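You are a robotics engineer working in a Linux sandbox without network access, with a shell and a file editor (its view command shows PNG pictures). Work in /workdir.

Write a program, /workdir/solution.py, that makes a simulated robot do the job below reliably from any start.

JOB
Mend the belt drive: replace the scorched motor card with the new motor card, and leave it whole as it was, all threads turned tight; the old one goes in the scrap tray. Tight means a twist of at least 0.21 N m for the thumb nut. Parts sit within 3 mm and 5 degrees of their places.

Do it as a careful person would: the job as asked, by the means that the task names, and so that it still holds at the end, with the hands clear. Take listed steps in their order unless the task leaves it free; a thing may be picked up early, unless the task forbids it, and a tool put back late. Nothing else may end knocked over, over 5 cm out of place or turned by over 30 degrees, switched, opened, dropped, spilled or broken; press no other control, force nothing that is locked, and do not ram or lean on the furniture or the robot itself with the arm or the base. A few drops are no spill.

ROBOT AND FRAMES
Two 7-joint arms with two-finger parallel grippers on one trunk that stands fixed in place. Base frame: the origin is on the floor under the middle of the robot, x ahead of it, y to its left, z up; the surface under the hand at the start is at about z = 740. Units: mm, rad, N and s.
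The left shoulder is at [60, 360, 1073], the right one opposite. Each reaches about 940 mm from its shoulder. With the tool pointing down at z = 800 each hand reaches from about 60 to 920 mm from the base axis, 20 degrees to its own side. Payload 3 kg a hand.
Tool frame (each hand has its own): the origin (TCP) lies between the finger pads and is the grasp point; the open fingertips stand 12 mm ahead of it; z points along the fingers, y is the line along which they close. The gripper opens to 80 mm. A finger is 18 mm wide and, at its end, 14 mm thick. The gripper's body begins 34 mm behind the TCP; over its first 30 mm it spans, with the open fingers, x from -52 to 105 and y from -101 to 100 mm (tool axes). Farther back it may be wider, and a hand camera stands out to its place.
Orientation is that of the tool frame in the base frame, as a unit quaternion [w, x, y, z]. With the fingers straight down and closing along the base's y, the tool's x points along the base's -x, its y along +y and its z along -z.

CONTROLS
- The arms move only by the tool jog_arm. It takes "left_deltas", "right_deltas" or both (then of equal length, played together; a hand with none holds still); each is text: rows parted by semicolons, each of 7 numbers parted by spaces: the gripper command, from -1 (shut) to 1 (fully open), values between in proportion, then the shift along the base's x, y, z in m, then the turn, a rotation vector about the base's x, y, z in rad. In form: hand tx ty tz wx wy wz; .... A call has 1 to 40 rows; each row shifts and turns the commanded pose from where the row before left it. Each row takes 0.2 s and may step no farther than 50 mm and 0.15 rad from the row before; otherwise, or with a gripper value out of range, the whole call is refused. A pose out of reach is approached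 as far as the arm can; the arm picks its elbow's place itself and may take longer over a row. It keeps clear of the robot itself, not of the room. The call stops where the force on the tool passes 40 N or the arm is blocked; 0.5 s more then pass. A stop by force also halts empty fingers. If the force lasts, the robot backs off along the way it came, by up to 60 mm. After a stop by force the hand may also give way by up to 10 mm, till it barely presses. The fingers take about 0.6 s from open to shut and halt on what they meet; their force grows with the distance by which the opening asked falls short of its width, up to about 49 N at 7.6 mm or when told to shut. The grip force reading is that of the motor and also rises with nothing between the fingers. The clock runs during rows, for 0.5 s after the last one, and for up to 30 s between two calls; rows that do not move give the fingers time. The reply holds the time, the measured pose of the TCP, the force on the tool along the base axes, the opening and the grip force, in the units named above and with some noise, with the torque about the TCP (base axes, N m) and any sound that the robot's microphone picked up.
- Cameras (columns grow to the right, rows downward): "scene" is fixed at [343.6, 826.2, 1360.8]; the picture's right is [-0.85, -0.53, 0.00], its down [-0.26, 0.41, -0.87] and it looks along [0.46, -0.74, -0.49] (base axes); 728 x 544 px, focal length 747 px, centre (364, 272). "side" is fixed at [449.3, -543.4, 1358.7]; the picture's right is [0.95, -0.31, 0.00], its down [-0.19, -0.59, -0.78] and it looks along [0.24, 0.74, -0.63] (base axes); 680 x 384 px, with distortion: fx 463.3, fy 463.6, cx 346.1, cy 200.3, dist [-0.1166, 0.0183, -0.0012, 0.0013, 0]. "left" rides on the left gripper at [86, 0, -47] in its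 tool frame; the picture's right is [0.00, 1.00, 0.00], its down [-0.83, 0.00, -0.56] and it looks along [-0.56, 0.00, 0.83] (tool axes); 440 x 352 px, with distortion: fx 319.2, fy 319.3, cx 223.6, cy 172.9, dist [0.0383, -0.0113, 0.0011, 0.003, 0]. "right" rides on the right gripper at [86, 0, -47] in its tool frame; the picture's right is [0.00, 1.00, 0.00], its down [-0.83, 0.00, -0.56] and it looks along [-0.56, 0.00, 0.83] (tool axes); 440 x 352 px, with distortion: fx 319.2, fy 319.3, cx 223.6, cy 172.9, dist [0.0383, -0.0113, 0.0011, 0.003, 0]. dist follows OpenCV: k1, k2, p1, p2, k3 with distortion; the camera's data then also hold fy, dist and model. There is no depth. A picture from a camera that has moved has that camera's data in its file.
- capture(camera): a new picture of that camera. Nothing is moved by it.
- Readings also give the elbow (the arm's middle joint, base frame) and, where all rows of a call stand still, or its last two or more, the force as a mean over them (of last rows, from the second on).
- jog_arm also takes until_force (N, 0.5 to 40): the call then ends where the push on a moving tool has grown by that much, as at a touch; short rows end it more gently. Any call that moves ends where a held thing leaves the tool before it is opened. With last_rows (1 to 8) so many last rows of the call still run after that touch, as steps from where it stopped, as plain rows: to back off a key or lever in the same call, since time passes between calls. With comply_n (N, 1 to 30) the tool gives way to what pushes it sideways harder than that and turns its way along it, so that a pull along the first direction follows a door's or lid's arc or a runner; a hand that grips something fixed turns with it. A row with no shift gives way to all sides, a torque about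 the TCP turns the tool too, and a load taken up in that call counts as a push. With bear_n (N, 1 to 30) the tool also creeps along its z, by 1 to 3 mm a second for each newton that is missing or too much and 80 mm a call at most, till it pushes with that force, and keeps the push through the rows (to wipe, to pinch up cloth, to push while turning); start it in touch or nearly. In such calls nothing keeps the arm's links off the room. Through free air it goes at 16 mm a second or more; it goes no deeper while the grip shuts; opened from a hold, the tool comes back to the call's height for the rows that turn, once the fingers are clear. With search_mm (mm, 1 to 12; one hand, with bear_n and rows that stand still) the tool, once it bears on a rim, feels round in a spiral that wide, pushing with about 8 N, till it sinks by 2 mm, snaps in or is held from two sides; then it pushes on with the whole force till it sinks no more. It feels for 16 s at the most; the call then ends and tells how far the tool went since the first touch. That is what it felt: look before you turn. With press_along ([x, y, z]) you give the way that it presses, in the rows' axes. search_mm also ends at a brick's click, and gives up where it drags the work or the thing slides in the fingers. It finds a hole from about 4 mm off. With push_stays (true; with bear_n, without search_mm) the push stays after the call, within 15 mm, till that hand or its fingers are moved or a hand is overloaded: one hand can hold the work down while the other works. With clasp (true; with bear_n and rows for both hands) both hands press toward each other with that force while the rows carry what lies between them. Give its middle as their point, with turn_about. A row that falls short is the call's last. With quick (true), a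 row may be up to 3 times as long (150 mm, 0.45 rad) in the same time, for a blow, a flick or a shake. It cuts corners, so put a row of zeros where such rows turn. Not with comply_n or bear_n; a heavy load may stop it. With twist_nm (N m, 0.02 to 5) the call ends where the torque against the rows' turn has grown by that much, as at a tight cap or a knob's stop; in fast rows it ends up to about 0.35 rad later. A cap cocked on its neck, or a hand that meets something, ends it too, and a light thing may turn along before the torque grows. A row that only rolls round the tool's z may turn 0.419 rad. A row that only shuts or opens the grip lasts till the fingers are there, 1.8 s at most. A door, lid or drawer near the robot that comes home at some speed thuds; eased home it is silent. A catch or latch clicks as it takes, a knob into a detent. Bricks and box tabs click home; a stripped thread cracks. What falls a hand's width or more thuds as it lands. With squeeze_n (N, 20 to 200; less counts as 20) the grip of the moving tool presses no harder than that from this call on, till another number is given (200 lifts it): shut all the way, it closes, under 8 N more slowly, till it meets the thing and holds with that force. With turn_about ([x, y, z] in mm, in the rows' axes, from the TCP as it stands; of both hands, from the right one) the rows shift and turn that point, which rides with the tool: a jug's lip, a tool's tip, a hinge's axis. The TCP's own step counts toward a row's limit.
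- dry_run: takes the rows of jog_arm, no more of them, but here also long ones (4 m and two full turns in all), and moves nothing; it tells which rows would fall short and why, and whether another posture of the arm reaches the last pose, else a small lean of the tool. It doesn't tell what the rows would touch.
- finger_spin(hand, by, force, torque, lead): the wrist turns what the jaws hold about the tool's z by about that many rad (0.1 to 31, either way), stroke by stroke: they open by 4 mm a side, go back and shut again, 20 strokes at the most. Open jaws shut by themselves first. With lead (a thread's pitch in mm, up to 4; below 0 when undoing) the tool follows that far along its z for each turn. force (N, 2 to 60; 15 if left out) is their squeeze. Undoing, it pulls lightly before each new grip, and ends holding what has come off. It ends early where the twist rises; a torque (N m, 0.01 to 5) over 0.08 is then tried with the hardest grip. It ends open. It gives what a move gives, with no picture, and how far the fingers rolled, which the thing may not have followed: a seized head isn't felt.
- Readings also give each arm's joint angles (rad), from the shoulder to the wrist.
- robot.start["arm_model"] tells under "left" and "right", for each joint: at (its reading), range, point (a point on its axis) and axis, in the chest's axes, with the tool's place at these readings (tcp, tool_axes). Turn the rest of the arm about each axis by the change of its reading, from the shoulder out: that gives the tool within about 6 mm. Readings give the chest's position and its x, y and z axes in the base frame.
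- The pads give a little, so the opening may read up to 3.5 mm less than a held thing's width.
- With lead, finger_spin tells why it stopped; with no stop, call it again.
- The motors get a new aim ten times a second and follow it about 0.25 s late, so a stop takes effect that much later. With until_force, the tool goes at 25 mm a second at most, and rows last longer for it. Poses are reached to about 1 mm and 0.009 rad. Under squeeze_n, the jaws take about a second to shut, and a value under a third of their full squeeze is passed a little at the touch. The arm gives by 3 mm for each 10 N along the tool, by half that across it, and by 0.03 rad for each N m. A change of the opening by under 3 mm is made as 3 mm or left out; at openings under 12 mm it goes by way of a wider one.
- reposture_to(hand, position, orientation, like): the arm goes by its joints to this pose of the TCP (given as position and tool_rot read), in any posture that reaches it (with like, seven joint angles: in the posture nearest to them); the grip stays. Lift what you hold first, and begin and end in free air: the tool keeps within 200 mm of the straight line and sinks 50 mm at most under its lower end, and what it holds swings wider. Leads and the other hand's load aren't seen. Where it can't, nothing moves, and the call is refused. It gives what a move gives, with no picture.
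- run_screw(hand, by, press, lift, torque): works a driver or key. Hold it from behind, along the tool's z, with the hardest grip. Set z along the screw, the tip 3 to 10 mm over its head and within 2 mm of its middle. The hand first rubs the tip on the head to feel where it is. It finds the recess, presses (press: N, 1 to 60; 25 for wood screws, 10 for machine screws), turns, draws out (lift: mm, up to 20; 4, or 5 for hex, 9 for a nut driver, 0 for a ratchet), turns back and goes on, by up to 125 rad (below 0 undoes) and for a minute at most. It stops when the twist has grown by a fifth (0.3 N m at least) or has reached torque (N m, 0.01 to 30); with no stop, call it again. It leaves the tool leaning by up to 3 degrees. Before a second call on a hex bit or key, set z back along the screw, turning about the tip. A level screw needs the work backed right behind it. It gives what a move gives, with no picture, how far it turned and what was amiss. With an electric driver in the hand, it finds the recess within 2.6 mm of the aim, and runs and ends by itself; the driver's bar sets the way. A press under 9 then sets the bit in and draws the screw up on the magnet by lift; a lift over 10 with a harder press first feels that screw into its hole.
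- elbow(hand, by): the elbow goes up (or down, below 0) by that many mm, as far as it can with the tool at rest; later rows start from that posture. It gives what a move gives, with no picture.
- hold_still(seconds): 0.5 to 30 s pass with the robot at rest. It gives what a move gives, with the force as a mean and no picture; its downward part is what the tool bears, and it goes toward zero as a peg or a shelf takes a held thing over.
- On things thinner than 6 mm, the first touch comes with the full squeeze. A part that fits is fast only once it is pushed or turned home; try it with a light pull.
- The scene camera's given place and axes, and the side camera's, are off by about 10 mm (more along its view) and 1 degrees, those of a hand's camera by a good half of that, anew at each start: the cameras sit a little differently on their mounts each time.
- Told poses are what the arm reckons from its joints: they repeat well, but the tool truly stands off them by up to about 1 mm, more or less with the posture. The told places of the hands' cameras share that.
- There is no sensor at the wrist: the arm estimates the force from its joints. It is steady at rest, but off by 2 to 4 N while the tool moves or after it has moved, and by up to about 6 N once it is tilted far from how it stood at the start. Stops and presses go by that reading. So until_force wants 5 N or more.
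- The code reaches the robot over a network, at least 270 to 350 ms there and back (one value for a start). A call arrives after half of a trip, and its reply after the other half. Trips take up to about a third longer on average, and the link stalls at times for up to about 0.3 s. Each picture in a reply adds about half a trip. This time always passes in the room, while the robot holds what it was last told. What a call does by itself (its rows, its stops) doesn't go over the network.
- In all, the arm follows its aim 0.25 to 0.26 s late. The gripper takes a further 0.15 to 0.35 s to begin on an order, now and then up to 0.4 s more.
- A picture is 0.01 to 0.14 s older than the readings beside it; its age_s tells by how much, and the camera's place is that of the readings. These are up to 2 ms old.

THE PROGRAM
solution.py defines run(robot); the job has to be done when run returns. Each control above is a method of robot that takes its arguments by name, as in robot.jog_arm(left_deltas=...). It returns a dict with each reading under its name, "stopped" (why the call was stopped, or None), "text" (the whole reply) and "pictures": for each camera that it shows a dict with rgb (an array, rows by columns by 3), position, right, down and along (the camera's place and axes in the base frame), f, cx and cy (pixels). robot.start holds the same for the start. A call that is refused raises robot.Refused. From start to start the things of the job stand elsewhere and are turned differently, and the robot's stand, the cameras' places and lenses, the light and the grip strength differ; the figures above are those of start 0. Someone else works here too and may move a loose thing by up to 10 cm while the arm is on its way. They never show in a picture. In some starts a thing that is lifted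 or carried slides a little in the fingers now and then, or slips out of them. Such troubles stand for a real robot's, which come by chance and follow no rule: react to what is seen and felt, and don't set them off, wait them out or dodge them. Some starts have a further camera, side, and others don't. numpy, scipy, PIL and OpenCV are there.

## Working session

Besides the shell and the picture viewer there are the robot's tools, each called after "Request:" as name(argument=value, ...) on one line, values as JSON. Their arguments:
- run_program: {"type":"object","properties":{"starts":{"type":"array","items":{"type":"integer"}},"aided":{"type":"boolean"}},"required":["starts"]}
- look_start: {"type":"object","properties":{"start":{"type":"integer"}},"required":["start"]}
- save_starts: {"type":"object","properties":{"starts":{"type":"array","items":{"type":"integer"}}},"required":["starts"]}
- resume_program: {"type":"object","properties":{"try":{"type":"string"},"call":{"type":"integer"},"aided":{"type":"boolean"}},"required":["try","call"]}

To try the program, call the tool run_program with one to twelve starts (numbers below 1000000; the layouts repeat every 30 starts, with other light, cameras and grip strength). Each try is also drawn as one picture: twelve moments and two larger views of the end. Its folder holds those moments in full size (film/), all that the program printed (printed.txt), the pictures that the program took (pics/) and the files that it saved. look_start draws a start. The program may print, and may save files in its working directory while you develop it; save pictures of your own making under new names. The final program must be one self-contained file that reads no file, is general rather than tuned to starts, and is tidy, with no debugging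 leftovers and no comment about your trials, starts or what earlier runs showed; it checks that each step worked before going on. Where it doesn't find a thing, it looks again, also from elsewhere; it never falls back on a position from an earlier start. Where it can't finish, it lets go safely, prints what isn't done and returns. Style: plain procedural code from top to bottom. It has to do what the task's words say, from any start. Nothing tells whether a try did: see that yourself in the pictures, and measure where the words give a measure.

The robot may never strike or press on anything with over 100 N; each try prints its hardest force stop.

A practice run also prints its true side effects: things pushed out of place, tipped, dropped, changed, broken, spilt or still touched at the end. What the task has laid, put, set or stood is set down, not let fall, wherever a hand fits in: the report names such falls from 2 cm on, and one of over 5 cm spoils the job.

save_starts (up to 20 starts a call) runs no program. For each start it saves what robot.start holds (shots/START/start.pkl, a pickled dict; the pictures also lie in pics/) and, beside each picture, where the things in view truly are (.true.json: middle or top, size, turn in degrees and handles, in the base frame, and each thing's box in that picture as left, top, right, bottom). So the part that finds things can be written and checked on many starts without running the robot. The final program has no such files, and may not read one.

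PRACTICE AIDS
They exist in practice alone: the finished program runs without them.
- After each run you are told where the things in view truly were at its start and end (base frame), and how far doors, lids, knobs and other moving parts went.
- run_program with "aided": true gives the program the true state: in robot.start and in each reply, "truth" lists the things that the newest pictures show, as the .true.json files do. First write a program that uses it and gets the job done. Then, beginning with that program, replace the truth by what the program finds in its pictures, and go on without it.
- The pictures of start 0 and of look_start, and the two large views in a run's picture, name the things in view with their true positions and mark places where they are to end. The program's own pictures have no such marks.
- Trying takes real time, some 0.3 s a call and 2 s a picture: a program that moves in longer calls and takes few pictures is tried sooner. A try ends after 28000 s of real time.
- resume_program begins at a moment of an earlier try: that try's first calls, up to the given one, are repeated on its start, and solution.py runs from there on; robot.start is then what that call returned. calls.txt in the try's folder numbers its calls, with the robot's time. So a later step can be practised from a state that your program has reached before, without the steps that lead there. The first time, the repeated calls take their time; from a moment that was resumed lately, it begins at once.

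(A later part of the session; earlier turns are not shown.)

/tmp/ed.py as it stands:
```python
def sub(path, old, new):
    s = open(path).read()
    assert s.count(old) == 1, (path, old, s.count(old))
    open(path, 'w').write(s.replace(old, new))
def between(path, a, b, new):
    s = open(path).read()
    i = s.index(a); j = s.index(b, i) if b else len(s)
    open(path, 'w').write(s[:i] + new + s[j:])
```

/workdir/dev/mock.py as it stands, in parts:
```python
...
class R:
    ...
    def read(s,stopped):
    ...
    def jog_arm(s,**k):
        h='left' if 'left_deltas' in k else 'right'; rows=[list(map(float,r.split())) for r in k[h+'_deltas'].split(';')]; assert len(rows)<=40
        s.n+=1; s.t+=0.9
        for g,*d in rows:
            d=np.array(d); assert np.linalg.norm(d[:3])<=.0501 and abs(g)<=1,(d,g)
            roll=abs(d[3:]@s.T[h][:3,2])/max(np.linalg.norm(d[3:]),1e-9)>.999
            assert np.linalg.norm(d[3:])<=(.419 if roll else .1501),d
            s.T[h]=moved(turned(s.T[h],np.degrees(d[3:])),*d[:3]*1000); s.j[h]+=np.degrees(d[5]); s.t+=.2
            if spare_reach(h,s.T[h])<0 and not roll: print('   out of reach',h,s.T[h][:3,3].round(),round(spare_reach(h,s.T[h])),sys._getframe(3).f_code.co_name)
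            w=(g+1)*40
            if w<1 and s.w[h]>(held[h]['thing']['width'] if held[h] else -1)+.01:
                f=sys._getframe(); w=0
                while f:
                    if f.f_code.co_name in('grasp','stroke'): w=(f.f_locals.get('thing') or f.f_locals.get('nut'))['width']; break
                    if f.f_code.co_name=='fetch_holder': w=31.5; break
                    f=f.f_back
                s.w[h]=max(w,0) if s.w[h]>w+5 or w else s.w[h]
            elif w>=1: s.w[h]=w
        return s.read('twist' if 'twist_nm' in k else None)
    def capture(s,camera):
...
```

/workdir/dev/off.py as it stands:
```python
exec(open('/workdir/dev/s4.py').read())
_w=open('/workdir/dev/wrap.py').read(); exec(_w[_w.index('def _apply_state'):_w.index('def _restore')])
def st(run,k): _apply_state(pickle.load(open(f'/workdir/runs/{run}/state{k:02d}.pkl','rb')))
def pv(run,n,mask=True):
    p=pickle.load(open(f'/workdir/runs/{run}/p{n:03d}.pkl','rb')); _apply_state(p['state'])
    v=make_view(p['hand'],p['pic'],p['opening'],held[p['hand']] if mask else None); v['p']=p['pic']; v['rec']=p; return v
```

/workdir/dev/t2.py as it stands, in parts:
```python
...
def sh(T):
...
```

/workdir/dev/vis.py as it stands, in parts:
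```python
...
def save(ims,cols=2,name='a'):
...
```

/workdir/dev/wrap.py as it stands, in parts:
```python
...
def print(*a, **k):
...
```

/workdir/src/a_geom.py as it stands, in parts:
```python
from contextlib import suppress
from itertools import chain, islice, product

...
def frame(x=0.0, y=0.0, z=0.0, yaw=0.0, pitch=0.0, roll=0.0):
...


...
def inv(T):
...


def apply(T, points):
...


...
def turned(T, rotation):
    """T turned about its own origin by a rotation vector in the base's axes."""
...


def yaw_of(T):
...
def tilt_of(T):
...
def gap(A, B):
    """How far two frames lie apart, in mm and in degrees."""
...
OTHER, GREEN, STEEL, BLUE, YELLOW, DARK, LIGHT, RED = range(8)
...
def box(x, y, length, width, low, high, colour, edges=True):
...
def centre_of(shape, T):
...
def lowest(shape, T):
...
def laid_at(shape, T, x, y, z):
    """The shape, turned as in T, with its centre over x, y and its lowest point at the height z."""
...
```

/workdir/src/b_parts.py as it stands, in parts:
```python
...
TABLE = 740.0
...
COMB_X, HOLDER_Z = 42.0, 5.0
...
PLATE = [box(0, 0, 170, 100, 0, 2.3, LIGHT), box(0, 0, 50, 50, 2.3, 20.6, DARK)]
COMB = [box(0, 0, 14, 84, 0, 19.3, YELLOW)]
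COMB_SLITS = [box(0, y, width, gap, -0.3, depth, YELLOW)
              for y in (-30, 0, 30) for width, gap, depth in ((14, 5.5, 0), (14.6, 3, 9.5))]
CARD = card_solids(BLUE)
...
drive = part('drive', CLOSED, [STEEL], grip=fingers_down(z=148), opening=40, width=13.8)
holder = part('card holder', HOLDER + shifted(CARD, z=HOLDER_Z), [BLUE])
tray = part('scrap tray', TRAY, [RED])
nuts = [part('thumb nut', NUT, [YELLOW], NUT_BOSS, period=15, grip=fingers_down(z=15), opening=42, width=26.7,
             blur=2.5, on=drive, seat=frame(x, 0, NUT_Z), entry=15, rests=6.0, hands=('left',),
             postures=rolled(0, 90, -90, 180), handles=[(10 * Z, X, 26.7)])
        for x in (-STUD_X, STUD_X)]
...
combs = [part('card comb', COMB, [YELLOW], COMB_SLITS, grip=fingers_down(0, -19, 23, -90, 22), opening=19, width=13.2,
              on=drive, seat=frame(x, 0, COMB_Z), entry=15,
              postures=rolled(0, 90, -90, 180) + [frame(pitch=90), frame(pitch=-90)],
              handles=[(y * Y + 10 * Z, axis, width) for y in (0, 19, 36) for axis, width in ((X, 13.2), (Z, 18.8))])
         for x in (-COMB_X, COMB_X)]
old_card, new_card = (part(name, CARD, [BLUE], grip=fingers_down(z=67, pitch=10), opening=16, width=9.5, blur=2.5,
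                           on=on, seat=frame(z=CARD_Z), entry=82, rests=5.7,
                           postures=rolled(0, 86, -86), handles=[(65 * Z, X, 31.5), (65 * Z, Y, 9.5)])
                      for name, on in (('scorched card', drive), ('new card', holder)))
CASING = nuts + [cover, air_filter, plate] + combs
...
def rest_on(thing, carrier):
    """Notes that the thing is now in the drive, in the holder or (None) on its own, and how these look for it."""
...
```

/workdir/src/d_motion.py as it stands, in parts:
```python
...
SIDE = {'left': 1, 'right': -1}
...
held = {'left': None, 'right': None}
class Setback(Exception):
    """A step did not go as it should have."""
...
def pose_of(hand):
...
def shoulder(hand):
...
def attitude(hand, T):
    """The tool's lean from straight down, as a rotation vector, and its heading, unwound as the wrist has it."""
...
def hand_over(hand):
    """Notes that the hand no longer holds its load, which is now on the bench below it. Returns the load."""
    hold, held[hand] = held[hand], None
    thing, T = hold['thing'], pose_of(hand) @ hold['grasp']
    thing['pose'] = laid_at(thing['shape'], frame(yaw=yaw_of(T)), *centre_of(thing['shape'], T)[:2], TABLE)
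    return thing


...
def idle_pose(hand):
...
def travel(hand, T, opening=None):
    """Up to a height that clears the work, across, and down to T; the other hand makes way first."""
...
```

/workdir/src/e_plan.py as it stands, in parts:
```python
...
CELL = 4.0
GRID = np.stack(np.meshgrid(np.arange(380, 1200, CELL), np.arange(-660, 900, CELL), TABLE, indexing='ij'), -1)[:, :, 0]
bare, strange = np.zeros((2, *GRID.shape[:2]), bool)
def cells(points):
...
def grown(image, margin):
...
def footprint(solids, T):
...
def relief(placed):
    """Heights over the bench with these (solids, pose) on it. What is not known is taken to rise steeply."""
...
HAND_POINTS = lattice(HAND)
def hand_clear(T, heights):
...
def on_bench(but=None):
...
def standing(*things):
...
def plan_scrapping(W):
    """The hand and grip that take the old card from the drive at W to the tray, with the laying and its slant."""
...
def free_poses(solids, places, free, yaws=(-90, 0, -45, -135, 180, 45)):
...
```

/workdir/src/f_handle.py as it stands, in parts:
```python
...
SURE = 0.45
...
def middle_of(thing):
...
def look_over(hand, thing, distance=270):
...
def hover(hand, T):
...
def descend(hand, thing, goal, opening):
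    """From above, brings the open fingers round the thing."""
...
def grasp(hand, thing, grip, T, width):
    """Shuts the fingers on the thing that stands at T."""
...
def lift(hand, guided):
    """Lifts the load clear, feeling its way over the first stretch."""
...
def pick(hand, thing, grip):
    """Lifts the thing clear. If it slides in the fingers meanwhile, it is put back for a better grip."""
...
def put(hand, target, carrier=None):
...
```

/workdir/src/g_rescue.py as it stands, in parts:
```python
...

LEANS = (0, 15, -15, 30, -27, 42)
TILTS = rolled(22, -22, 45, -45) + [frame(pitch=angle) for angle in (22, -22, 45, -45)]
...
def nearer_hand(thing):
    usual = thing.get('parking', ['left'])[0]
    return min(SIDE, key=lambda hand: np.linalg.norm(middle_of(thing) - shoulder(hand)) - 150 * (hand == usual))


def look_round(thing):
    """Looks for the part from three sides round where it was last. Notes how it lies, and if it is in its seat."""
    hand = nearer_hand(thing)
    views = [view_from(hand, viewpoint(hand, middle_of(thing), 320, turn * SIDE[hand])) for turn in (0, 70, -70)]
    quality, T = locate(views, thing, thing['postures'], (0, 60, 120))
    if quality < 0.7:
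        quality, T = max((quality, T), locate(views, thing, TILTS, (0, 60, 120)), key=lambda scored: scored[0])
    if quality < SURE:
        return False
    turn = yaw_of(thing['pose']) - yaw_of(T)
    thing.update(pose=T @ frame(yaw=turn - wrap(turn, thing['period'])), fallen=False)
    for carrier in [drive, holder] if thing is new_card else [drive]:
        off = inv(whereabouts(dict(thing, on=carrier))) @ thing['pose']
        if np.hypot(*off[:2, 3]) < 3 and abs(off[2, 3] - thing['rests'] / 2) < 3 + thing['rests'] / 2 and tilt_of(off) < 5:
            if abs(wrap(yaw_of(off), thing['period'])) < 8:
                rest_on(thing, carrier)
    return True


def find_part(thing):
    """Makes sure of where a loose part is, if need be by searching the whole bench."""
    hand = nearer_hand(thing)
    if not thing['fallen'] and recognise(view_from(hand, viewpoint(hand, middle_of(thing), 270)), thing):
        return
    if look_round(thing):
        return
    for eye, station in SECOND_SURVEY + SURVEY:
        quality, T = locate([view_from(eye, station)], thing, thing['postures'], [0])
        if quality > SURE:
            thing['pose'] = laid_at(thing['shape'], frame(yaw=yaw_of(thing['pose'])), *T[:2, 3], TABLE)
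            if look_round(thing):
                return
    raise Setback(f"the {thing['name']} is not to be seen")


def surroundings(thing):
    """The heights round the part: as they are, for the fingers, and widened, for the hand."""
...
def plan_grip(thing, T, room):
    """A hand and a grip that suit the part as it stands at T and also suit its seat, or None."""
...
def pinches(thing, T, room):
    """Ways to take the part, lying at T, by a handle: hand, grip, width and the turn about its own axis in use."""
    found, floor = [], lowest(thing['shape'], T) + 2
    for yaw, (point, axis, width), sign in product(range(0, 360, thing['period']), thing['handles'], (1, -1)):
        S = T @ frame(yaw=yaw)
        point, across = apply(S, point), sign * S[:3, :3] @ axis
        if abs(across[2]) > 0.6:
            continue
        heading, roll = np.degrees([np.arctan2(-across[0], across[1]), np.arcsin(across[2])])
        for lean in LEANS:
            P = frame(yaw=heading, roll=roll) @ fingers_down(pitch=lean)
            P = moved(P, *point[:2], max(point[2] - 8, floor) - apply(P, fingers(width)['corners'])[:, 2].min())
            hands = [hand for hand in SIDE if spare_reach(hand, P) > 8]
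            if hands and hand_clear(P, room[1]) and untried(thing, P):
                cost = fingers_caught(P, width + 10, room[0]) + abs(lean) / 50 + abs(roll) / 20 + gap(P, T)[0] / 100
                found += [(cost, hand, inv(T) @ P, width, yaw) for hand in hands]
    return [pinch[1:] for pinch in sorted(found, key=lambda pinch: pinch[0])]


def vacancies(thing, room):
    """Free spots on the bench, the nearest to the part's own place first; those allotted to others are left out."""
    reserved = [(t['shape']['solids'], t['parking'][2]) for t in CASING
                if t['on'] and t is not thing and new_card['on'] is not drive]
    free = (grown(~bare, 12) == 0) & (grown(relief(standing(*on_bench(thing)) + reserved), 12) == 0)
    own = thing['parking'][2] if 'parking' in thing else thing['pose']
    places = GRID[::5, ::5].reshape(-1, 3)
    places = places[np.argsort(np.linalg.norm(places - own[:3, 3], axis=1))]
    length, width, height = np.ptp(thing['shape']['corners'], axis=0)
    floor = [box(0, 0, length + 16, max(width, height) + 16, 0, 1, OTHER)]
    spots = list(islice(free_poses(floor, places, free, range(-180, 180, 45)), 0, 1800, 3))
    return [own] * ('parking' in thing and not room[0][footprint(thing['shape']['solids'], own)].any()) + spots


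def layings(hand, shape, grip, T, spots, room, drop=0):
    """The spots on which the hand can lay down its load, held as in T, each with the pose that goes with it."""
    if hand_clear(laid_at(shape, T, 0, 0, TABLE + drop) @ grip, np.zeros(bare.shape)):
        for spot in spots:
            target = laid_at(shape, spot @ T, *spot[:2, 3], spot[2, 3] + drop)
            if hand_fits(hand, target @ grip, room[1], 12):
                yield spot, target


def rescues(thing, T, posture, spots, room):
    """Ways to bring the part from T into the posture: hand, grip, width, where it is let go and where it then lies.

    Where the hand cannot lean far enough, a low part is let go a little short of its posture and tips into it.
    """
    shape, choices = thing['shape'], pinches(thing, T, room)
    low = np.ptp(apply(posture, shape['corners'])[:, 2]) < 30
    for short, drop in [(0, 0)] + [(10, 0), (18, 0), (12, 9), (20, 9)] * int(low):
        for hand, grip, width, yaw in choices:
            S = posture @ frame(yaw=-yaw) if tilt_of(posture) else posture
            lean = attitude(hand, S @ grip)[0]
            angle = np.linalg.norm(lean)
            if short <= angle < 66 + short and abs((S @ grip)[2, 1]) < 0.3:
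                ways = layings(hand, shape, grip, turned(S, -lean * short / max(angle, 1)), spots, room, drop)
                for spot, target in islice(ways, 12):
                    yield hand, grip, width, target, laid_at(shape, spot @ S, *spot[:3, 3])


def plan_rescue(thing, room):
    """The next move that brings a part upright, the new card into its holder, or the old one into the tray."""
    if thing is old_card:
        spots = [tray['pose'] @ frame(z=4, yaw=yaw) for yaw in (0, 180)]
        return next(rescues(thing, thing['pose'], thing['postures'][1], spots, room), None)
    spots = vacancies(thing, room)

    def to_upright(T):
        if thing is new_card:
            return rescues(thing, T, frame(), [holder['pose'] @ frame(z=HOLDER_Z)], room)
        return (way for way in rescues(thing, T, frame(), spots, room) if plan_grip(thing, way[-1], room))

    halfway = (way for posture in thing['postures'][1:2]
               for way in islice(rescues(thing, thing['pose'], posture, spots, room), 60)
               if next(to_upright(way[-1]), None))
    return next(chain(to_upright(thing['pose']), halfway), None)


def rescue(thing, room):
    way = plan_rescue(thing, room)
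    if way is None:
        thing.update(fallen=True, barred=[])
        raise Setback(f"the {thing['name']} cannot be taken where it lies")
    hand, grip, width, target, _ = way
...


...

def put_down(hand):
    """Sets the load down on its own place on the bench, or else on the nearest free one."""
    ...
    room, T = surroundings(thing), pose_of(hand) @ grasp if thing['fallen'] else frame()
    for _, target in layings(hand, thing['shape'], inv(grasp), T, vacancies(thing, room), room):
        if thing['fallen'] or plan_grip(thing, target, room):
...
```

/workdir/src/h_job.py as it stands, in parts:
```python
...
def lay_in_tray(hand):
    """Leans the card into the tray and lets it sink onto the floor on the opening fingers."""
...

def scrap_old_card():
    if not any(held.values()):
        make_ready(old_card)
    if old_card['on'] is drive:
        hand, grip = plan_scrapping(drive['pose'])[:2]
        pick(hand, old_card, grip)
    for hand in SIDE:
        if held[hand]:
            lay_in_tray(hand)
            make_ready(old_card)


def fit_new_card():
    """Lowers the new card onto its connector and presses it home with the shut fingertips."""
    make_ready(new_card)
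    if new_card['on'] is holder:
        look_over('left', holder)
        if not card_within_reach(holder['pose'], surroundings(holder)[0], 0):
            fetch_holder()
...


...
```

View /workdir/v/a.png

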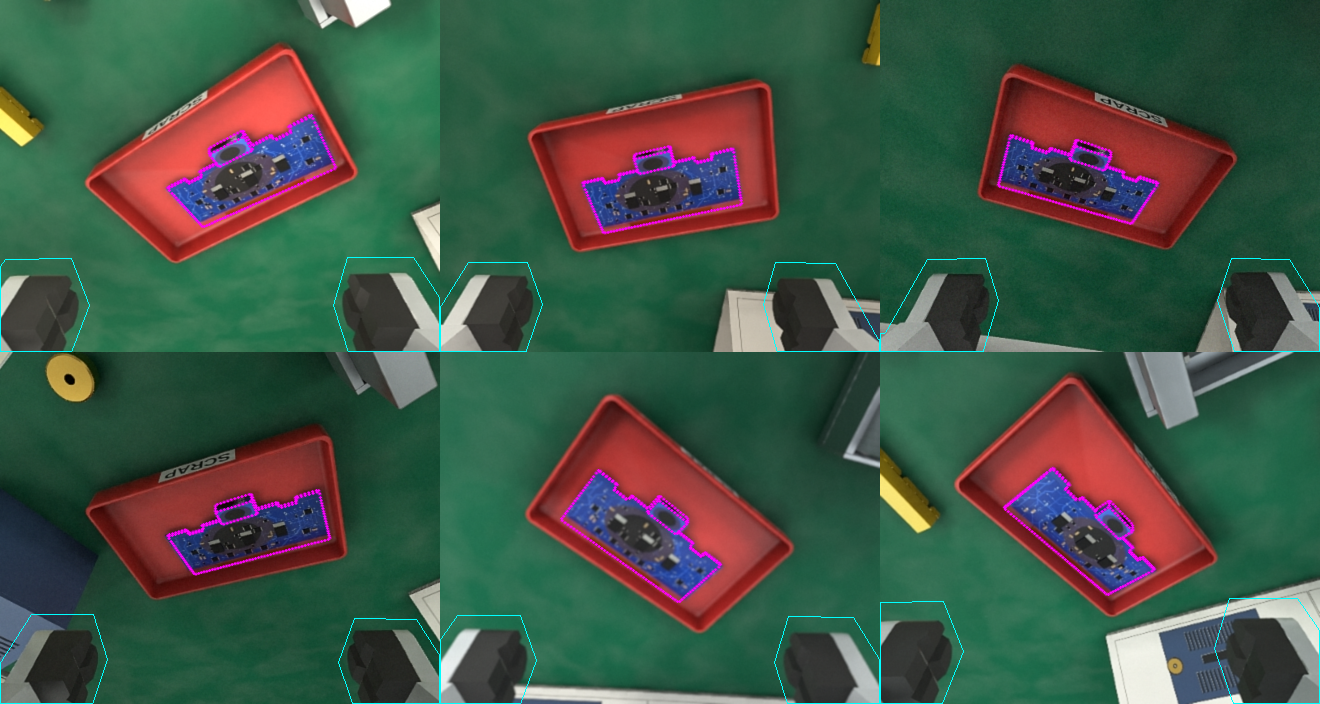

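```bash
cd /workdir; python - <<'EOF'
exec(open('/tmp/ed.py').read())
p='src/g_rescue.py'
sub(p,"LEANS = (0, 15","FOUND = 0.53\nLEANS = (0, 15")
sub(p,"    if quality < SURE:\n        return False","    if quality < FOUND:\n        return False")
sub(p,"        if quality > SURE:\n            thing['pose'] = laid_at","        if quality > FOUND:\n            thing['pose'] = laid_at")
between(p,'def rescue(thing, room):','def put_down(','''def rescue(thing, hand, grip, width, target):
    """Takes the part where it lies, by this grip, and lets it go at the target."""
    travel(hand, hover(hand, thing['pose'] @ grip))
    descend(hand, thing, thing['pose'] @ grip, min(width + 12, 80))
    thing['fallen'] = True
    grasp(hand, thing, grip, thing['pose'], width)
    lift(hand, 20 if thing['pose'][2, 3] < TABLE + 30 else 60)
    put(hand, target, holder if thing is new_card and tilt_of(target) < 45 else None)
    thing['fallen'] = thing['on'] is None


def make_ready(thing):
    """Sees to it that a loose part is where the job can go on with it, and notes the hand and grip for it there."""
    for _ in range(6):
        if thing['on'] is None:
            find_part(thing)
        if thing['on']:
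            return
        room = surroundings(thing)
        choice = plan_grip(thing, thing['pose'], room)
        if choice:
            thing['parking'] = *choice, thing['parking'][2]
            return
        way = plan_rescue(thing, room)
        if way is None:
            break
        rescue(thing, *way[:4])
    thing.update(fallen=True, barred=[])
    raise Setback(f"the {thing['name']} cannot be taken where it lies")


''')
p='src/h_job.py'
between(p,'def scrap_old_card(','def fit_new_card(','''def scrap_old_card():
    if old_card['on'] is None and not any(held.values()):
        find_part(old_card)
        way = old_card['on'] is None and plan_rescue(old_card, surroundings(old_card))
        if way:
            rescue(old_card, *way[:4])
    if old_card['on'] is drive:
        hand, grip = plan_scrapping(drive['pose'])[:2]
        pick(hand, old_card, grip)
    for hand in SIDE:
        if held[hand]:
            lay_in_tray(hand)
    patches = blobs(look_over(nearer_hand(tray), tray), [BLUE], TABLE + 7, 1000)
    if not any((np.abs(apply(inv(tray['pose']), point)[:2]) < [70, 45]).all() for point in patches):
        raise Setback('the scorched card is not in the tray')


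''')
p='src/g_rescue.py'
sub(p,"    usual = thing.get('parking', ['left'])[0]\n    return min(SIDE, key=lambda hand: np.linalg.norm(middle_of(thing) - shoulder(hand)) - 150 * (hand == usual))",
"""    \"\"\"The hand that is nearer to the thing; one that is out already is let off a little.\"\"\"
    return min(SIDE, key=lambda hand: np.linalg.norm(middle_of(thing) - shoulder(hand))
               - 150 * (gap(pose_of(hand), idle_pose(hand))[0] > 30))""")
EOF
sed -i "s/return s.read('twist' if 'twist_nm' in k else None)/r=s.read('twist' if 'twist_nm' in k or (k.get('until_force')==6 and sys._getframe(3).f_code.co_name=='lower') else None); r[h+'_torque']=[0,0,0.4*(s.w[h]<30)]; return r/" dev/mock.py
cat >> dev/mock_extra.py <<'EOF'
_bl=blobs
def blobs(view,wanted,z,a,b=np.inf): _bl(view,wanted,z,a,b); return [tray['pose'][:3,3]]
EOF
sed -i "s/if f.f_code.co_name in('grasp','stroke'): w=(f.f_locals.get('thing') or f.f_locals.get('nut'))\['width'\]; break/if f.f_code.co_name in('grasp','stroke'): w=f.f_locals.get('width') or f.f_locals.get('nut')['width']; break/" dev/mock.py
time python dev/mock.py 014_start37 dev/mock_extra.py 2>&1 | tail -40
```

```text
   out of reach left [632.  97. 887.] -1000 undo_nut
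   out of reach left [632.  97. 887.] -1000 undo_nut
   out of reach left [632.  97. 887.] -1000 undo_nut
   out of reach left [632.  97. 888.] -1000 undo_nut
   out of reach left [632.  97. 888.] -1000 undo_nut
   out of reach left [632.  97. 889.] -1000 undo_nut
   out of reach left [632.  97. 889.] -1000 undo_nut
   out of reach left [632.  97. 890.] -1000 undo_nut
   out of reach left [632.  97. 890.] -1000 undo_nut
   out of reach left [632.  97. 891.] -1000 undo_nut
   out of reach left [632.  97. 893.] -1000 undo_nut
   out of reach left [632.  97. 897.] -1000 undo_nut
   out of reach left [632.  97. 901.] -1000 undo_nut
   out of reach left [632.  97. 903.] -1000 undo_nut
Setback: there is no room to put the thumb nut down.
   out of reach left [632.  97. 905.] -1000 recover
   out of reach left [632.  97. 910.] -1000 recover
   out of reach left [632.  97. 914.] -1000 recover
   out of reach left [632.  97. 919.] -1000 recover
   out of reach left [632.  97. 923.] -1000 recover
   out of reach left [632.  97. 928.] -1000 recover
   out of reach left [632.  97. 930.] -1000 recover
Setback: there is no room to put the thumb nut down.
Setback: there is no room to put the thumb nut down.
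Setback: there is no room to put the thumb nut down.
Setback: there is no room to put the thumb nut down.
Setback: there is no room to put the thumb nut down.
Setback: there is no room to put the thumb nut down.
Setback: there is no room to put the thumb nut down.
  129   44 withdraw 
Setback: there is no room to put the thumb nut down.
Setback: there is no room to put the thumb nut down.
Setback: there is no room to put the thumb nut down.
Setback: there is no room to put the thumb nut down.
Setback: there is no room to put the thumb nut down.
Setback: there is no room to put the thumb nut down.
Setback: there is no room to put the thumb nut down.
Setback: there is no room to put the thumb nut down.
Not done: take off the thumb nut; take off the thumb nut; take off the cover; take off the air filter; take off the fan plate; take off the card comb; take off the card comb; put the scorched card in the tray; fit the new card; refit the card comb; refit the card comb; refit the fan plate; refit the air filter; refit the cover; refit the thumb nut; refit the thumb nut; put the card holder back; put the drive back.
end 128.60000000000093 44
real	0m12.667s
user	0m12.486s
sys	0m0.376s
```

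```bash
cd /workdir; python - <<'EOF'
exec(open('/tmp/ed.py').read())
p='src/g_rescue.py'
s=open(p).read()
s=s.replace("laid_at(thing['shape'], frame(yaw=yaw_of(thing['pose']))","laid_at(thing['all_round'], frame(yaw=yaw_of(thing['pose']))").replace("lowest(thing['shape'], T) + 2","lowest(thing['all_round'], T) + 2").replace("shape, choices = thing['shape'],","shape, choices = thing['all_round'],").replace("layings(hand, thing['shape'],","layings(hand, thing['all_round'],")
open(p,'w').write(s)
sub('src/d_motion.py',"""    thing['pose'] = laid_at(thing['shape'], frame(yaw=yaw_of(T)), *centre_of(thing['shape'], T)[:2], TABLE)""","""    thing['pose'] = frame(*centre_of(thing['shape'], T)[:2], TABLE, yaw_of(T))""")
sub(p,"laid_at(thing['all_round'], frame(yaw=yaw_of(thing['pose'])), *T[:2, 3], TABLE)","frame(*centre_of(thing['shape'], T)[:2], TABLE, yaw_of(thing['pose']))")
sub('src/b_parts.py',"COMB = [box(0, 0, 14, 84, 0, 19.3, YELLOW)]","COMB = [box(0, 0, 14, 84, 0.2, 19.3, YELLOW)]")
sub('src/b_parts.py',"""box(0, y, width, gap, -0.3, depth, YELLOW)
              for y in (-30, 0, 30) for width, gap, depth in ((14, 5.5, 0), (14.6, 3, 9.5))]""","""box(0, y, width, slit, 0, depth, YELLOW)
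              for y in (-30, 0, 30) for width, slit, depth in ((14, 5.5, 0.2), (14.6, 3, 9.5))]""")
EOF
time python dev/mock.py 014_start37 dev/mock_extra.py 2>&1 | grep -v "\-1000" | tail -40; python dev/t2.py | head -8
```

```text
    0    0 survey 
    0    0 set_up 
   32   12 fetch_holder 
   55   22 allot_parking 
   55   22 park thumb nut
  141   48 park thumb nut
  230   75 park cover
  262   88 park air filter
  296  101 park fan plate
  335  114 park card comb
  367  127 park card comb
  399  140 scrap_old_card 
  445  154 fit_new_card 
  509  175 refit card comb
  554  191 refit card comb
  602  207 refit fan plate
  653  223 refit air filter
  698  240 refit cover
  745  257 refit_nut thumb nut
  863  293 refit_nut thumb nut
  985  331 return_holder 
 1007  337 return_drive 
 1038  349 withdraw 
end 1042.8000000000604 351
card comb (820, -400) -> 1.03 (847.5 -388.2 759.3|34 0 180) tilt 180 1.2s 8
      0.99 (847.4 -388.4 759.3|34 0 180) (847.5 -388.2 759.3|34 0 180)
      0.98 (847.4 -388.4 759.3|34 0 180) (847.5 -388.2 759.3|34 0 180)
      0.96 (847.3 -388.5 740.0|34 0 0) (847.6 -388.5 740.0|34 0 0)
      0.96 (847.3 -388.5 740.0|34 0 0) (847.6 -388.5 740.0|34 0 0)
thumb nut (760, -300) -> 0.84 (741.8 -311.2 757.0|3 0 180) tilt 180 5.4s 67
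      0.80 (741.5 -311.6 757.0|2 0 180) (741.8 -311.2 757.0|3 0 180)
      0.80 (741.5 -311.6 757.0|2 0 180) (741.8 -311.2 757.0|2 0 180)
real	0m13.828s
user	0m13.580s
sys	0m0.425s
```

```bash
cd /workdir; cat > dev/t4.py <<'EOF'
exec(open('/workdir/dev/t2.py').read())
rng=np.random.default_rng(int(sys.argv[2]) if len(sys.argv)>2 else 0)
run=sys.argv[1]
def tl(h,P): l,y=attitude(h,P); return 'lean %.0f(%s) hd %.0f z %.0f'%(np.linalg.norm(l),'up' if P[2,0]>0 else 'low',y,P[2,3])
for thing,k,post in [(nuts[0],18,frame(roll=180)),(nuts[1],18,frame(roll=90)),(combs[0],13,frame(roll=180)),(combs[1],13,frame(pitch=90)),(air_filter,16,frame(roll=90)),(old_card,11,frame(roll=86)),(new_card,12,frame(roll=-86)),(plate,15,frame()),(cover,17,frame())]:
    st(run,k); rest_on(thing,None); thing['barred']=[]
    room=surroundings(thing); free=(grown(~bare,12)==0)&(grown(room[0],4)==0)
    while True:
        xy=drive['pose'][:2,3]+rng.uniform([-60,-300],[150,300]); T=laid_at(thing['all_round'],frame(yaw=rng.uniform(0,360))@post,*xy,TABLE)
        if free[footprint(thing['shape']['solids'],T)].all(): break
    thing['pose']=T; print(thing['name'],sh(T),'rel drive',apply(inv(drive['pose']),T[:3,3]).round())
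    for i in range(4):
        t0=time.time()
        if plan_grip(thing,thing['pose'],room): print('    grip ok'); break
        way=plan_rescue(thing,room)
        if not way: print('    NO PLAN %.1fs'%(time.time()-t0)); break
        h,g,w,tg,fin=way
        print('    ',h,w,'pick',tl(h,thing['pose']@g),'| lay',tl(h,tg@g),sh(tg),'-> %s %.1fs'%(sh(fin),time.time()-t0))
        thing['pose']=fin
        if thing is old_card or (thing is new_card and tilt_of(fin)<10): break
EOF
timeout 550 python dev/t4.py 017_start0
```

```text
<sys>:0: UserWarning: Gimbal lock detected. Setting third angle to zero since it is not possible to uniquely determine all angles.
```

```bash
cd /workdir; timeout 100 python -u -W ignore -X faulthandler -c "
import faulthandler,sys; faulthandler.dump_traceback_later(80)
sys.argv=['t4.py','017_start0']; exec(open('dev/t4.py').read())" 2>&1 | tail -40
```

```text
thumb nut (576.1 288.9 757.0|-31 0 180) rel drive [-188.  -55.   17.]
    NO PLAN 11.4s
thumb nut (702.3 230.5 754.1|-164 0 90) rel drive [-129.   71.   14.]
    NO PLAN 0.3s
card comb (768.4 290.8 759.3|1 0 180) rel drive [-188.  138.   19.]
    NO PLAN 0.3s
card comb (651.8 -111.5 747.3|162 90 0) rel drive [213.  18.   7.]
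    NO PLAN 0.3s
air filter (653.6 -74.2 769.0|33 0 90) rel drive [175.  20.  29.]
    NO PLAN 1.2s
scorched card (612.6 -72.0 741.1|101 -0 86) rel drive [174. -20.   1.]
    NO PLAN 0.0s
new card (598.7 -90.2 741.1|-55 0 -86) rel drive [191. -35.   1.]
    NO PLAN 0.3s
Timeout (0:01:20)!
Thread 0x00007f3507eb4780 (most recent call first):
  File "<string>", line 10 in <module>
  File "<string>", line 3 in <module>
```

```bash
cd /workdir; cat > /tmp/d1.py <<'EOF'
exec(open('/workdir/dev/t2.py').read())
st('017_start0',11); thing=old_card; rest_on(thing,None)
thing['pose']=T=laid_at(thing['all_round'],frame(yaw=101,roll=86),612,-300,TABLE); room=surroundings(thing)
P=pinches(thing,T,room); print(len(P))
for h,g,w,yaw in P[:8]: print(h,sh(T@g),w,yaw)
h,g,w,yaw=P[0]
S=thing['postures'][1]@frame(yaw=-yaw); print(sh(S@g), attitude(h,S@g), (S@g)[2,1])
print(hand_clear(laid_at(thing['all_round'],S,0,0,TABLE)@g,np.zeros(bare.shape)), sh(tray['pose']))
st('017_start0',13); thing=combs[0]
thing['pose']=T=laid_at(thing['all_round'],frame(yaw=101,roll=180),652,-300,TABLE); room=surroundings(thing)
P=pinches(thing,T,room); print(len(P), len(vacancies(thing,room)))
for h,g,w,yaw in P[:400:12]: print(h,sh(T@g),w,yaw, attitude(h,thing['postures'][1]@frame(yaw=-yaw)@g)[0])
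EOF
python -W ignore /tmp/d1.py
```

```text
14
right (640.2 -294.5 754.0|-169 0 -180) 31.5 0
right (640.2 -294.5 754.0|11 0 180) 31.5 0
right (640.2 -294.5 754.0|11 0 180) 31.5 180
right (640.2 -294.5 754.0|-169 0 -180) 31.5 180
right (640.2 -294.5 755.9|-169 -15 -180) 31.5 0
right (640.2 -294.5 755.9|-169 15 -180) 31.5 0
right (640.2 -294.5 755.9|11 -15 180) 31.5 0
right (640.2 -294.5 755.9|11 15 180) 31.5 0
(0.0 -64.8 12.9|90 0 180) (array([-0.,  0., -0.]), np.float64(270.0)) 5.232808853579021e-18
True (759.3 -99.1 740.0|-90 0 0)
41 601
right (652.0 -300.0 754.0|-169 0 -180) 13.2 0 [-90.  -0.  -0.]
right (652.0 -300.0 755.9|11 -15 180) 13.2 180 [-75.   0.   0.]
right (633.3 -303.6 755.9|11 15 180) 13.2 180 [-105.   -0.   -0.]
right (687.3 -293.1 756.9|11 -30 180) 13.2 0 [-120.   -0.   -0.]
```

```bash
cd /workdir; sed -i 's/LEANS = (0, 15, -15, 30, -27, 42)/LEANS = (0, 15, -15, 30, -23, 42)/' src/g_rescue.py; cat > /tmp/d1.py <<'EOF'
exec(open('/workdir/dev/t2.py').read())
st('017_start0',18); thing=nuts[0]; shape=thing['all_round']
for post in (frame(roll=90),frame(roll=180)):
  thing['pose']=T=laid_at(shape,frame(yaw=20)@post,652,-300,TABLE); room=surroundings(thing); spots=vacancies(thing,room)
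  P=pinches(thing,T,room); print(len(P),len(spots))
  posture=frame() if post[2,2]>-.5 else frame(roll=90)
  k=0
  for h,g,w,yaw in P:
    S=posture@frame(yaw=-yaw) if tilt_of(posture) else posture
    lean=attitude(h,S@g)[0]; a=np.linalg.norm(lean)
    if a<70 and k<6:
        k+=1
        print(h,sh(T@g),'%.0f'%a,[ (short,drop,round(apply(laid_at(shape,turned(S,-lean*short/a),0,0,drop)@g,HAND_POINTS)[:,2].min(),1)) for short,drop in ((10,0),(18,0),(12,9),(20,9),(22,14))])
EOF
python -W ignore /tmp/d1.py
```

```text
58 601
right (652.5 -301.4 760.6|-70 23 180) 67 [(10, 0, np.float64(-13.2)), (18, 0, np.float64(-3.5)), (12, 9, np.float64(-1.8)), (20, 9, np.float64(7.9)), (22, 14, np.float64(15.4))]
right (652.5 -301.4 760.6|-70 23 180) 67 [(10, 0, np.float64(-13.2)), (18, 0, np.float64(-3.5)), (12, 9, np.float64(-1.8)), (20, 9, np.float64(7.9)), (22, 14, np.float64(15.4))]
right (652.5 -301.4 767.2|-64 22 -164) 67 [(10, 0, np.float64(-12.1)), (18, 0, np.float64(-1.6)), (12, 9, np.float64(-0.5)), (20, 9, np.float64(10.0)), (22, 14, np.float64(17.7))]
right (652.5 -301.4 767.2|-76 22 164) 67 [(10, 0, np.float64(-12.1)), (18, 0, np.float64(-1.6)), (12, 9, np.float64(-0.5)), (20, 9, np.float64(10.0)), (22, 14, np.float64(17.7))]
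right (652.5 -301.4 767.2|-64 22 -164) 67 [(10, 0, np.float64(-12.1)), (18, 0, np.float64(-1.6)), (12, 9, np.float64(-0.5)), (20, 9, np.float64(10.0)), (22, 14, np.float64(17.7))]
right (652.5 -301.4 767.2|-76 22 164) 67 [(10, 0, np.float64(-12.1)), (18, 0, np.float64(-1.6)), (12, 9, np.float64(-0.5)), (20, 9, np.float64(10.0)), (22, 14, np.float64(17.7))]
218 601
right (652.0 -300.0 756.6|-70 23 180) 67 [(10, 0, np.float64(-8.5)), (18, 0, np.float64(1.4)), (12, 9, np.float64(3.0)), (20, 9, np.float64(12.8)), (22, 14, np.float64(20.3))]
right (652.0 -300.0 756.6|110 23 180) 67 [(10, 0, np.float64(-8.5)), (18, 0, np.float64(1.4)), (12, 9, np.float64(3.0)), (20, 9, np.float64(12.8)), (22, 14, np.float64(20.3))]
right (652.0 -300.0 756.6|-85 23 180) 67 [(10, 0, np.float64(-8.5)), (18, 0, np.float64(1.3)), (12, 9, np.float64(3.0)), (20, 9, np.float64(12.8)), (22, 14, np.float64(20.3))]
right (652.0 -300.0 756.6|125 23 180) 67 [(10, 0, np.float64(-8.5)), (18, 0, np.float64(1.3)), (12, 9, np.float64(3.0)), (20, 9, np.float64(12.8)), (22, 14, np.float64(20.3))]
right (652.0 -300.0 756.6|95 23 180) 67 [(10, 0, np.float64(-8.5)), (18, 0, np.float64(1.3)), (12, 9, np.float64(3.0)), (20, 9, np.float64(12.8)), (22, 14, np.float64(20.3))]
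right (652.0 -300.0 756.6|-55 23 180) 67 [(10, 0, np.float64(-8.5)), (18, 0, np.float64(1.3)), (12, 9, np.float64(3.0)), (20, 9, np.float64(12.8)), (22, 14, np.float64(20.3))]
```

```bash
cd /workdir; python - <<'EOF'
s=open('dev/t4.py').read()
s=s.replace(",(plate,15,frame()),(cover,17,frame())]","]").replace("    while True:\n","    for _ in range(500):\n").replace("rng.uniform([-60,-300],[150,300])","rng.uniform([-60,-450],[150,300])")
s=s.replace("print('    NO PLAN %.1fs'%(time.time()-t0))","print('    NO PLAN %.1fs'%(time.time()-t0),len(pinches(thing,thing['pose'],room)))")
open('dev/t4.py','w').write(s)
EOF
timeout 280 python -u -W ignore dev/t4.py 017_start0 1 & timeout 280 python -u -W ignore dev/t4.py 017_start34 2 > /tmp/o2; wait; cat /tmp/o2
```

```text
thumb nut (680.1 363.8 757.0|52 0 180) rel drive [-262.   49.   17.]
     left 26.7 pick lean 23(low) hd -38 z 757 | lay lean 47(up) hd -225 z 768 (614.4 -174.4 767.8|-135 0 -110) -> (614.0 -174.0 754.1|-135 0 -90) 1.9s
     right 26.7 pick lean 23(low) hd 135 z 761 | lay lean 47(up) hd 180 z 763 (617.1 -120.0 751.1|-90 0 -20) -> (620.0 -120.0 740.0|-90 0 0) 0.2s
    grip ok
thumb nut (580.4 207.9 754.1|-166 -0 90) rel drive [-107.  -51.   14.]
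    NO PLAN 0.2s 0
card comb (667.3 -248.2 759.3|145 0 180) rel drive [350.  32.  19.]
    NO PLAN 0.2s 16
card comb (614.8 -142.3 747.3|-90 90 0) rel drive [243. -19.   7.]
     left 18.8 pick lean 42(up) hd -180 z 757 | lay lean 48(low) hd -45 z 801 (593.2 -326.8 782.0|-45 0 -90) -> (593.2 -326.8 782.0|-45 0 -90) 0.4s
     right 13.2 pick lean 42(up) hd 45 z 808 | lay lean 30(low) hd 90 z 770 (580.0 -303.0 752.8|0 0 -18) -> (580.0 -300.0 740.0|0 0 0) 0.2s
    grip ok
air filter (631.9 -221.8 769.0|-11 0 90) rel drive [323.  -2.  29.]
    NO PLAN 1.0s 10
scorched card (779.9 -284.9 741.1|-63 0 86) rel drive [386. 148.   1.]
     right 31.5 pick lean 0(up) hd 27 z 754 | lay lean 0(up) hd -0 z 758 (795.4 -99.1 745.1|-90 0 86) -> (795.4 -99.1 745.1|-90 0 86) 0.0s
new card (765.3 -332.3 741.1|33 0 -86) rel drive [435. 130.   1.]
    NO PLAN 2.8s 14Traceback (most recent call last):
  File "/workdir/dev/t4.py", line 6, in <module>
    st(run,k); rest_on(thing,None); thing['barred']=[]
    ~~^^^^^^^
  File "<string>", line 3, in st
FileNotFoundError: [Errno 2] No such file or directory: '/workdir/runs/017_start34/state18.pkl'
```

```bash
cd /workdir; python - <<'EOF'
exec(open('/tmp/ed.py').read())
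p='src/g_rescue.py'
between(p,'def vacancies(','def layings(','''def vacancies(thing, room, roomy=False):
    """Free spots on the bench: the part's own place and those near it, or else the ones with most room round them."""
    reserved = [(t['shape']['solids'], t['parking'][2]) for t in CASING
                if t['on'] and t is not thing and new_card['on'] is not drive]
    free = (grown(~bare, 12) == 0) & (grown(relief(standing(*on_bench(thing)) + reserved), 12) == 0)
    own, places = thing['parking'][2] if 'parking' in thing else thing['pose'], GRID[::6, ::6].reshape(-1, 3)
    cost = np.linalg.norm(places - own[:3, 3], axis=1)
    if roomy:
        space = cv2.distanceTransform((room[0] < 20).astype(np.uint8), cv2.DIST_L2, 3) * CELL
        cost = 0.1 * cost + np.abs(places[:, 0] - 620) / 2 - np.minimum(space[cells(places)], 170)
    length, width, height = np.ptp(thing['shape']['corners'], axis=0)
    floor = [box(0, 0, length + 16, max(width, height) + 16, 0, 1, OTHER)]
    spots = list(islice(free_poses(floor, places[np.argsort(cost)], free, range(-180, 180, 45)), 0, 1800, 3))
    own_is_free = 'parking' in thing and not room[0][footprint(thing['shape']['solids'], own)].any()
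    return [own] + spots if own_is_free and not roomy else spots


''')
between(p,'def plan_rescue(','def rescue(','''def last_moves(thing, T, spots, room):
    """Moves from T that stand the part ready on the bench, or bring a card into its holder or the tray."""
    if thing is old_card:
        return rescues(thing, T, thing['postures'][1], [tray['pose'] @ frame(z=4, yaw=a) for a in (0, 180)], room)
    if thing is new_card:
        return rescues(thing, T, frame(), [holder['pose'] @ frame(z=HOLDER_Z)], room)
    return (way for way in rescues(thing, T, frame(), spots, room) if plan_grip(thing, way[-1], room))


def first_move(thing, T, spots, room, more):
    """A move from T after which so many more, by way of other postures, end with one of the last moves."""
    if not more:
        return next(last_moves(thing, T, spots, room), None)
    ways = (way for posture in thing['postures'][1:] for way in islice(rescues(thing, T, posture, spots, room), 8))
    return next((way for way in ways if first_move(thing, way[-1], spots, room, more - 1)), None)


def plan_rescue(thing, room):
    spots = vacancies(thing, room, roomy=tilt_of(thing['pose']) > 50)
    return next(filter(None, (first_move(thing, thing['pose'], spots, room, more) for more in range(3))), None)


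''')
sub(p,"for spot, target in islice(ways, 12):","for spot, target in islice(ways, 30):")
sub('src/a_geom.py','chain, islice','islice')
EOF
timeout 400 python -u -W ignore dev/t4.py 017_start0 1 & timeout 400 python -u -W ignore dev/t4.py 017_start52 2 > /tmp/o2; wait; cat /tmp/o2
```

```text
thumb nut (680.1 363.8 757.0|52 0 180) rel drive [-262.   49.   17.]
     left 26.7 pick lean 23(low) hd -38 z 757 | lay lean 47(up) hd 0 z 768 (628.0 372.0 767.8|90 0 -110) -> (628.5 372.0 754.1|90 0 -90) 1.7s
     left 26.7 pick lean 23(low) hd -0 z 761 | lay lean 47(up) hd -180 z 763 (617.1 372.0 751.1|-90 0 -20) -> (620.0 372.0 740.0|-90 0 0) 0.2s
    grip ok
thumb nut (580.4 207.9 754.1|-166 -0 90) rel drive [-107.  -51.   14.]
    NO PLAN 0.5s 0
card comb (667.3 -248.2 759.3|145 0 180) rel drive [350.  32.  19.]
     right 13.2 pick lean 0(up) hd 55 z 754 | lay lean 0(up) hd 90 z 754 (644.0 -324.0 759.3|180 0 180) -> (644.0 -324.0 759.3|180 0 180) 1.5s
     right 13.2 pick lean 42(up) hd 90 z 757 | lay lean 48(low) hd -90 z 818 (668.0 -314.4 782.0|0 0 90) -> (668.0 -314.4 782.0|0 0 90) 0.4s
     right 13.2 pick lean 15(low) hd 90 z 824 | lay lean 57(up) hd 180 z 775 (617.0 -228.0 752.8|90 0 18) -> (620.0 -228.0 740.0|90 0 0) 0.3s
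    grip ok
card comb (614.8 -142.3 747.3|-90 90 0) rel drive [243. -19.   7.]
     left 18.8 pick lean 42(up) hd -180 z 757 | lay lean 48(low) hd 0 z 801 (644.0 -141.7 782.0|0 0 -90) -> (644.0 -141.7 782.0|0 0 -90) 0.6s
     left 13.2 pick lean 15(low) hd -90 z 824 | lay lean 57(up) hd -180 z 775 (617.0 -156.0 752.8|-90 0 -18) -> (620.0 -156.0 740.0|-90 0 0) 0.5s
    grip ok
air filter (631.9 -221.8 769.0|-11 0 90) rel drive [323.  -2.  29.]
     right 57.5 pick lean 23(low) hd 79 z 776 | lay lean 47(up) hd 90 z 768 (620.0 -321.6 758.9|0 0 20) -> (620.0 -324.0 740.0|0 0 0) 0.1s
    grip ok
scorched card (779.9 -284.9 741.1|-63 0 86) rel drive [386. 148.   1.]
     right 31.5 pick lean 0(up) hd 27 z 754 | lay lean 0(up) hd -0 z 758 (795.4 -99.1 745.1|-90 0 86) -> (795.4 -99.1 745.1|-90 0 86) 0.2s
new card (765.3 -332.3 741.1|33 0 -86) rel drive [435. 130.   1.]
    NO PLAN 11.9s 14
thumb nut (675.0 -45.3 757.0|-67 0 180) rel drive [226.  -3.  17.]
     left 26.7 pick lean 23(low) hd 23 z 757 | lay lean 47(up) hd -180 z 768 (636.0 -204.0 767.8|90 0 110) -> (635.5 -204.0 754.1|90 0 90) 1.0s
     right 26.7 pick lean 23(low) hd 180 z 761 | lay lean 47(up) hd 180 z 763 (641.1 -36.0 751.1|90 0 20) -> (644.0 -36.0 740.0|90 0 0) 0.3s
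    grip ok
thumb nut (651.1 -229.2 754.1|99 0 90) rel drive [410. -26.  14.]
     right 26.7 pick lean 23(low) hd 189 z 761 | lay lean 47(up) hd -45 z 763 (646.1 -134.1 751.1|-135 0 20) -> (644.0 -132.0 740.0|-135 0 0) 0.2s
    grip ok
card comb (702.1 -128.9 759.3|125 0 180) rel drive [309.  24.  19.]
    NO PLAN 16.9s 33
card comb (758.0 -194.8 747.3|38 90 0) rel drive [375.  81.   7.]
     right 18.8 pick lean 0(low) hd -52 z 754 | lay lean 0(low) hd -90 z 754 (634.4 -252.0 747.3|0 90 0) -> (634.4 -252.0 747.3|0 90 0) 6.9s
     right 18.8 pick lean 42(up) hd 90 z 757 | lay lean 48(low) hd 0 z 801 (644.0 -242.4 782.0|0 0 90) -> (644.0 -242.4 782.0|0 0 90) 0.7s
     right 13.2 pick lean 23(low) hd 90 z 789 | lay lean 49(up) hd 90 z 764 (644.0 -249.0 752.8|0 0 18) -> (644.0 -252.0 740.0|0 0 0) 0.5s
    grip ok
air filter (668.9 391.1 769.0|-115 0 90) rel drive [-210.  -13.   29.]
     left 57.5 pick lean 23(low) hd -25 z 776 | lay lean 47(up) hd -180 z 768 (665.6 396.0 758.9|90 0 20) -> (668.0 396.0 740.0|90 0 0) 0.2s
    grip ok
scorched card (780.9 -154.5 741.1|21 0 86) rel drive [332. 106.   1.]
    NO PLAN 15.5s 16
new card (758.9 -286.0 741.1|53 0 -86) rel drive [466.  82.   1.]
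    NO PLAN 10.0s 18
```

```bash
cd /workdir; cat > /tmp/d1.py <<'EOF'
exec(open('/workdir/dev/t2.py').read())
def tl(h,P): l,y=attitude(h,P); return 'lean %.0f(%s) hd %.0f z %.0f'%(np.linalg.norm(l),'up' if P[2,0]>0 else 'low',y,P[2,3])
st('017_start52',13); thing=combs[0]; shape=thing['all_round']
thing['pose']=T=laid_at(shape,frame(yaw=125,roll=180),702,-129,TABLE); room=surroundings(thing); spots=vacancies(thing,room,True)
print(len(spots),[sh(s) for s in spots[:8]])
for posture in thing['postures'][1:]:
    W=list(islice(rescues(thing,T,posture,spots,room),8)); print(sh(posture),len(W))
    for w in W: 
        W2=[list(islice(rescues(thing,w[-1],p,spots,room),8)) for p in thing['postures'][1:3]]
        print('   ',w[0],sh(w[-1]),[len(x) for x in W2],[[bool(first_move(thing,x[-1],spots,room,0)) for x in X] for X in W2])
h=room[0]; im=np.stack([h*.9,bare*90+h*0,h*.9],-1).clip(0,255).astype('u1'); im=cv2.resize(im,None,fx=3,fy=3,interpolation=cv2.INTER_NEAREST); save([im[::-1,::-1]],1)
EOF
python -W ignore /tmp/d1.py
```

```text
600 ['(692.0 -228.0 740.0|-180 0 0)', '(692.0 -252.0 740.0|0 0 0)', '(716.0 -228.0 740.0|-180 0 0)', '(716.0 -228.0 740.0|-45 0 0)', '(716.0 -228.0 740.0|90 0 0)', '(716.0 -252.0 740.0|-135 0 0)', '(716.0 -252.0 740.0|0 0 0)', '(716.0 -252.0 740.0|135 0 0)']
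(0.0 0.0 0.0|0 0 90) 0
(0.0 0.0 0.0|0 0 -90) 0
(0.0 0.0 0.0|0 0 180) 8
    right (692.0 -228.0 759.3|180 0 180) [0, 0] [[], []]
    right (692.0 -252.0 759.3|0 0 180) [0, 0] [[], []]
    right (716.0 -228.0 759.3|180 0 180) [0, 0] [[], []]
    right (716.0 -228.0 759.3|90 0 180) [0, 0] [[], []]
    right (716.0 -252.0 759.3|-135 0 -180) [0, 0] [[], []]
    right (716.0 -252.0 759.3|0 0 180) [0, 0] [[], []]
    right (716.0 -252.0 759.3|135 0 180) [0, 0] [[], []]
    right (692.0 -276.0 759.3|0 0 180) [0, 0] [[], []]
(0.0 0.0 0.0|0 90 0) 0
(0.0 0.0 0.0|0 -90 0) 0
```

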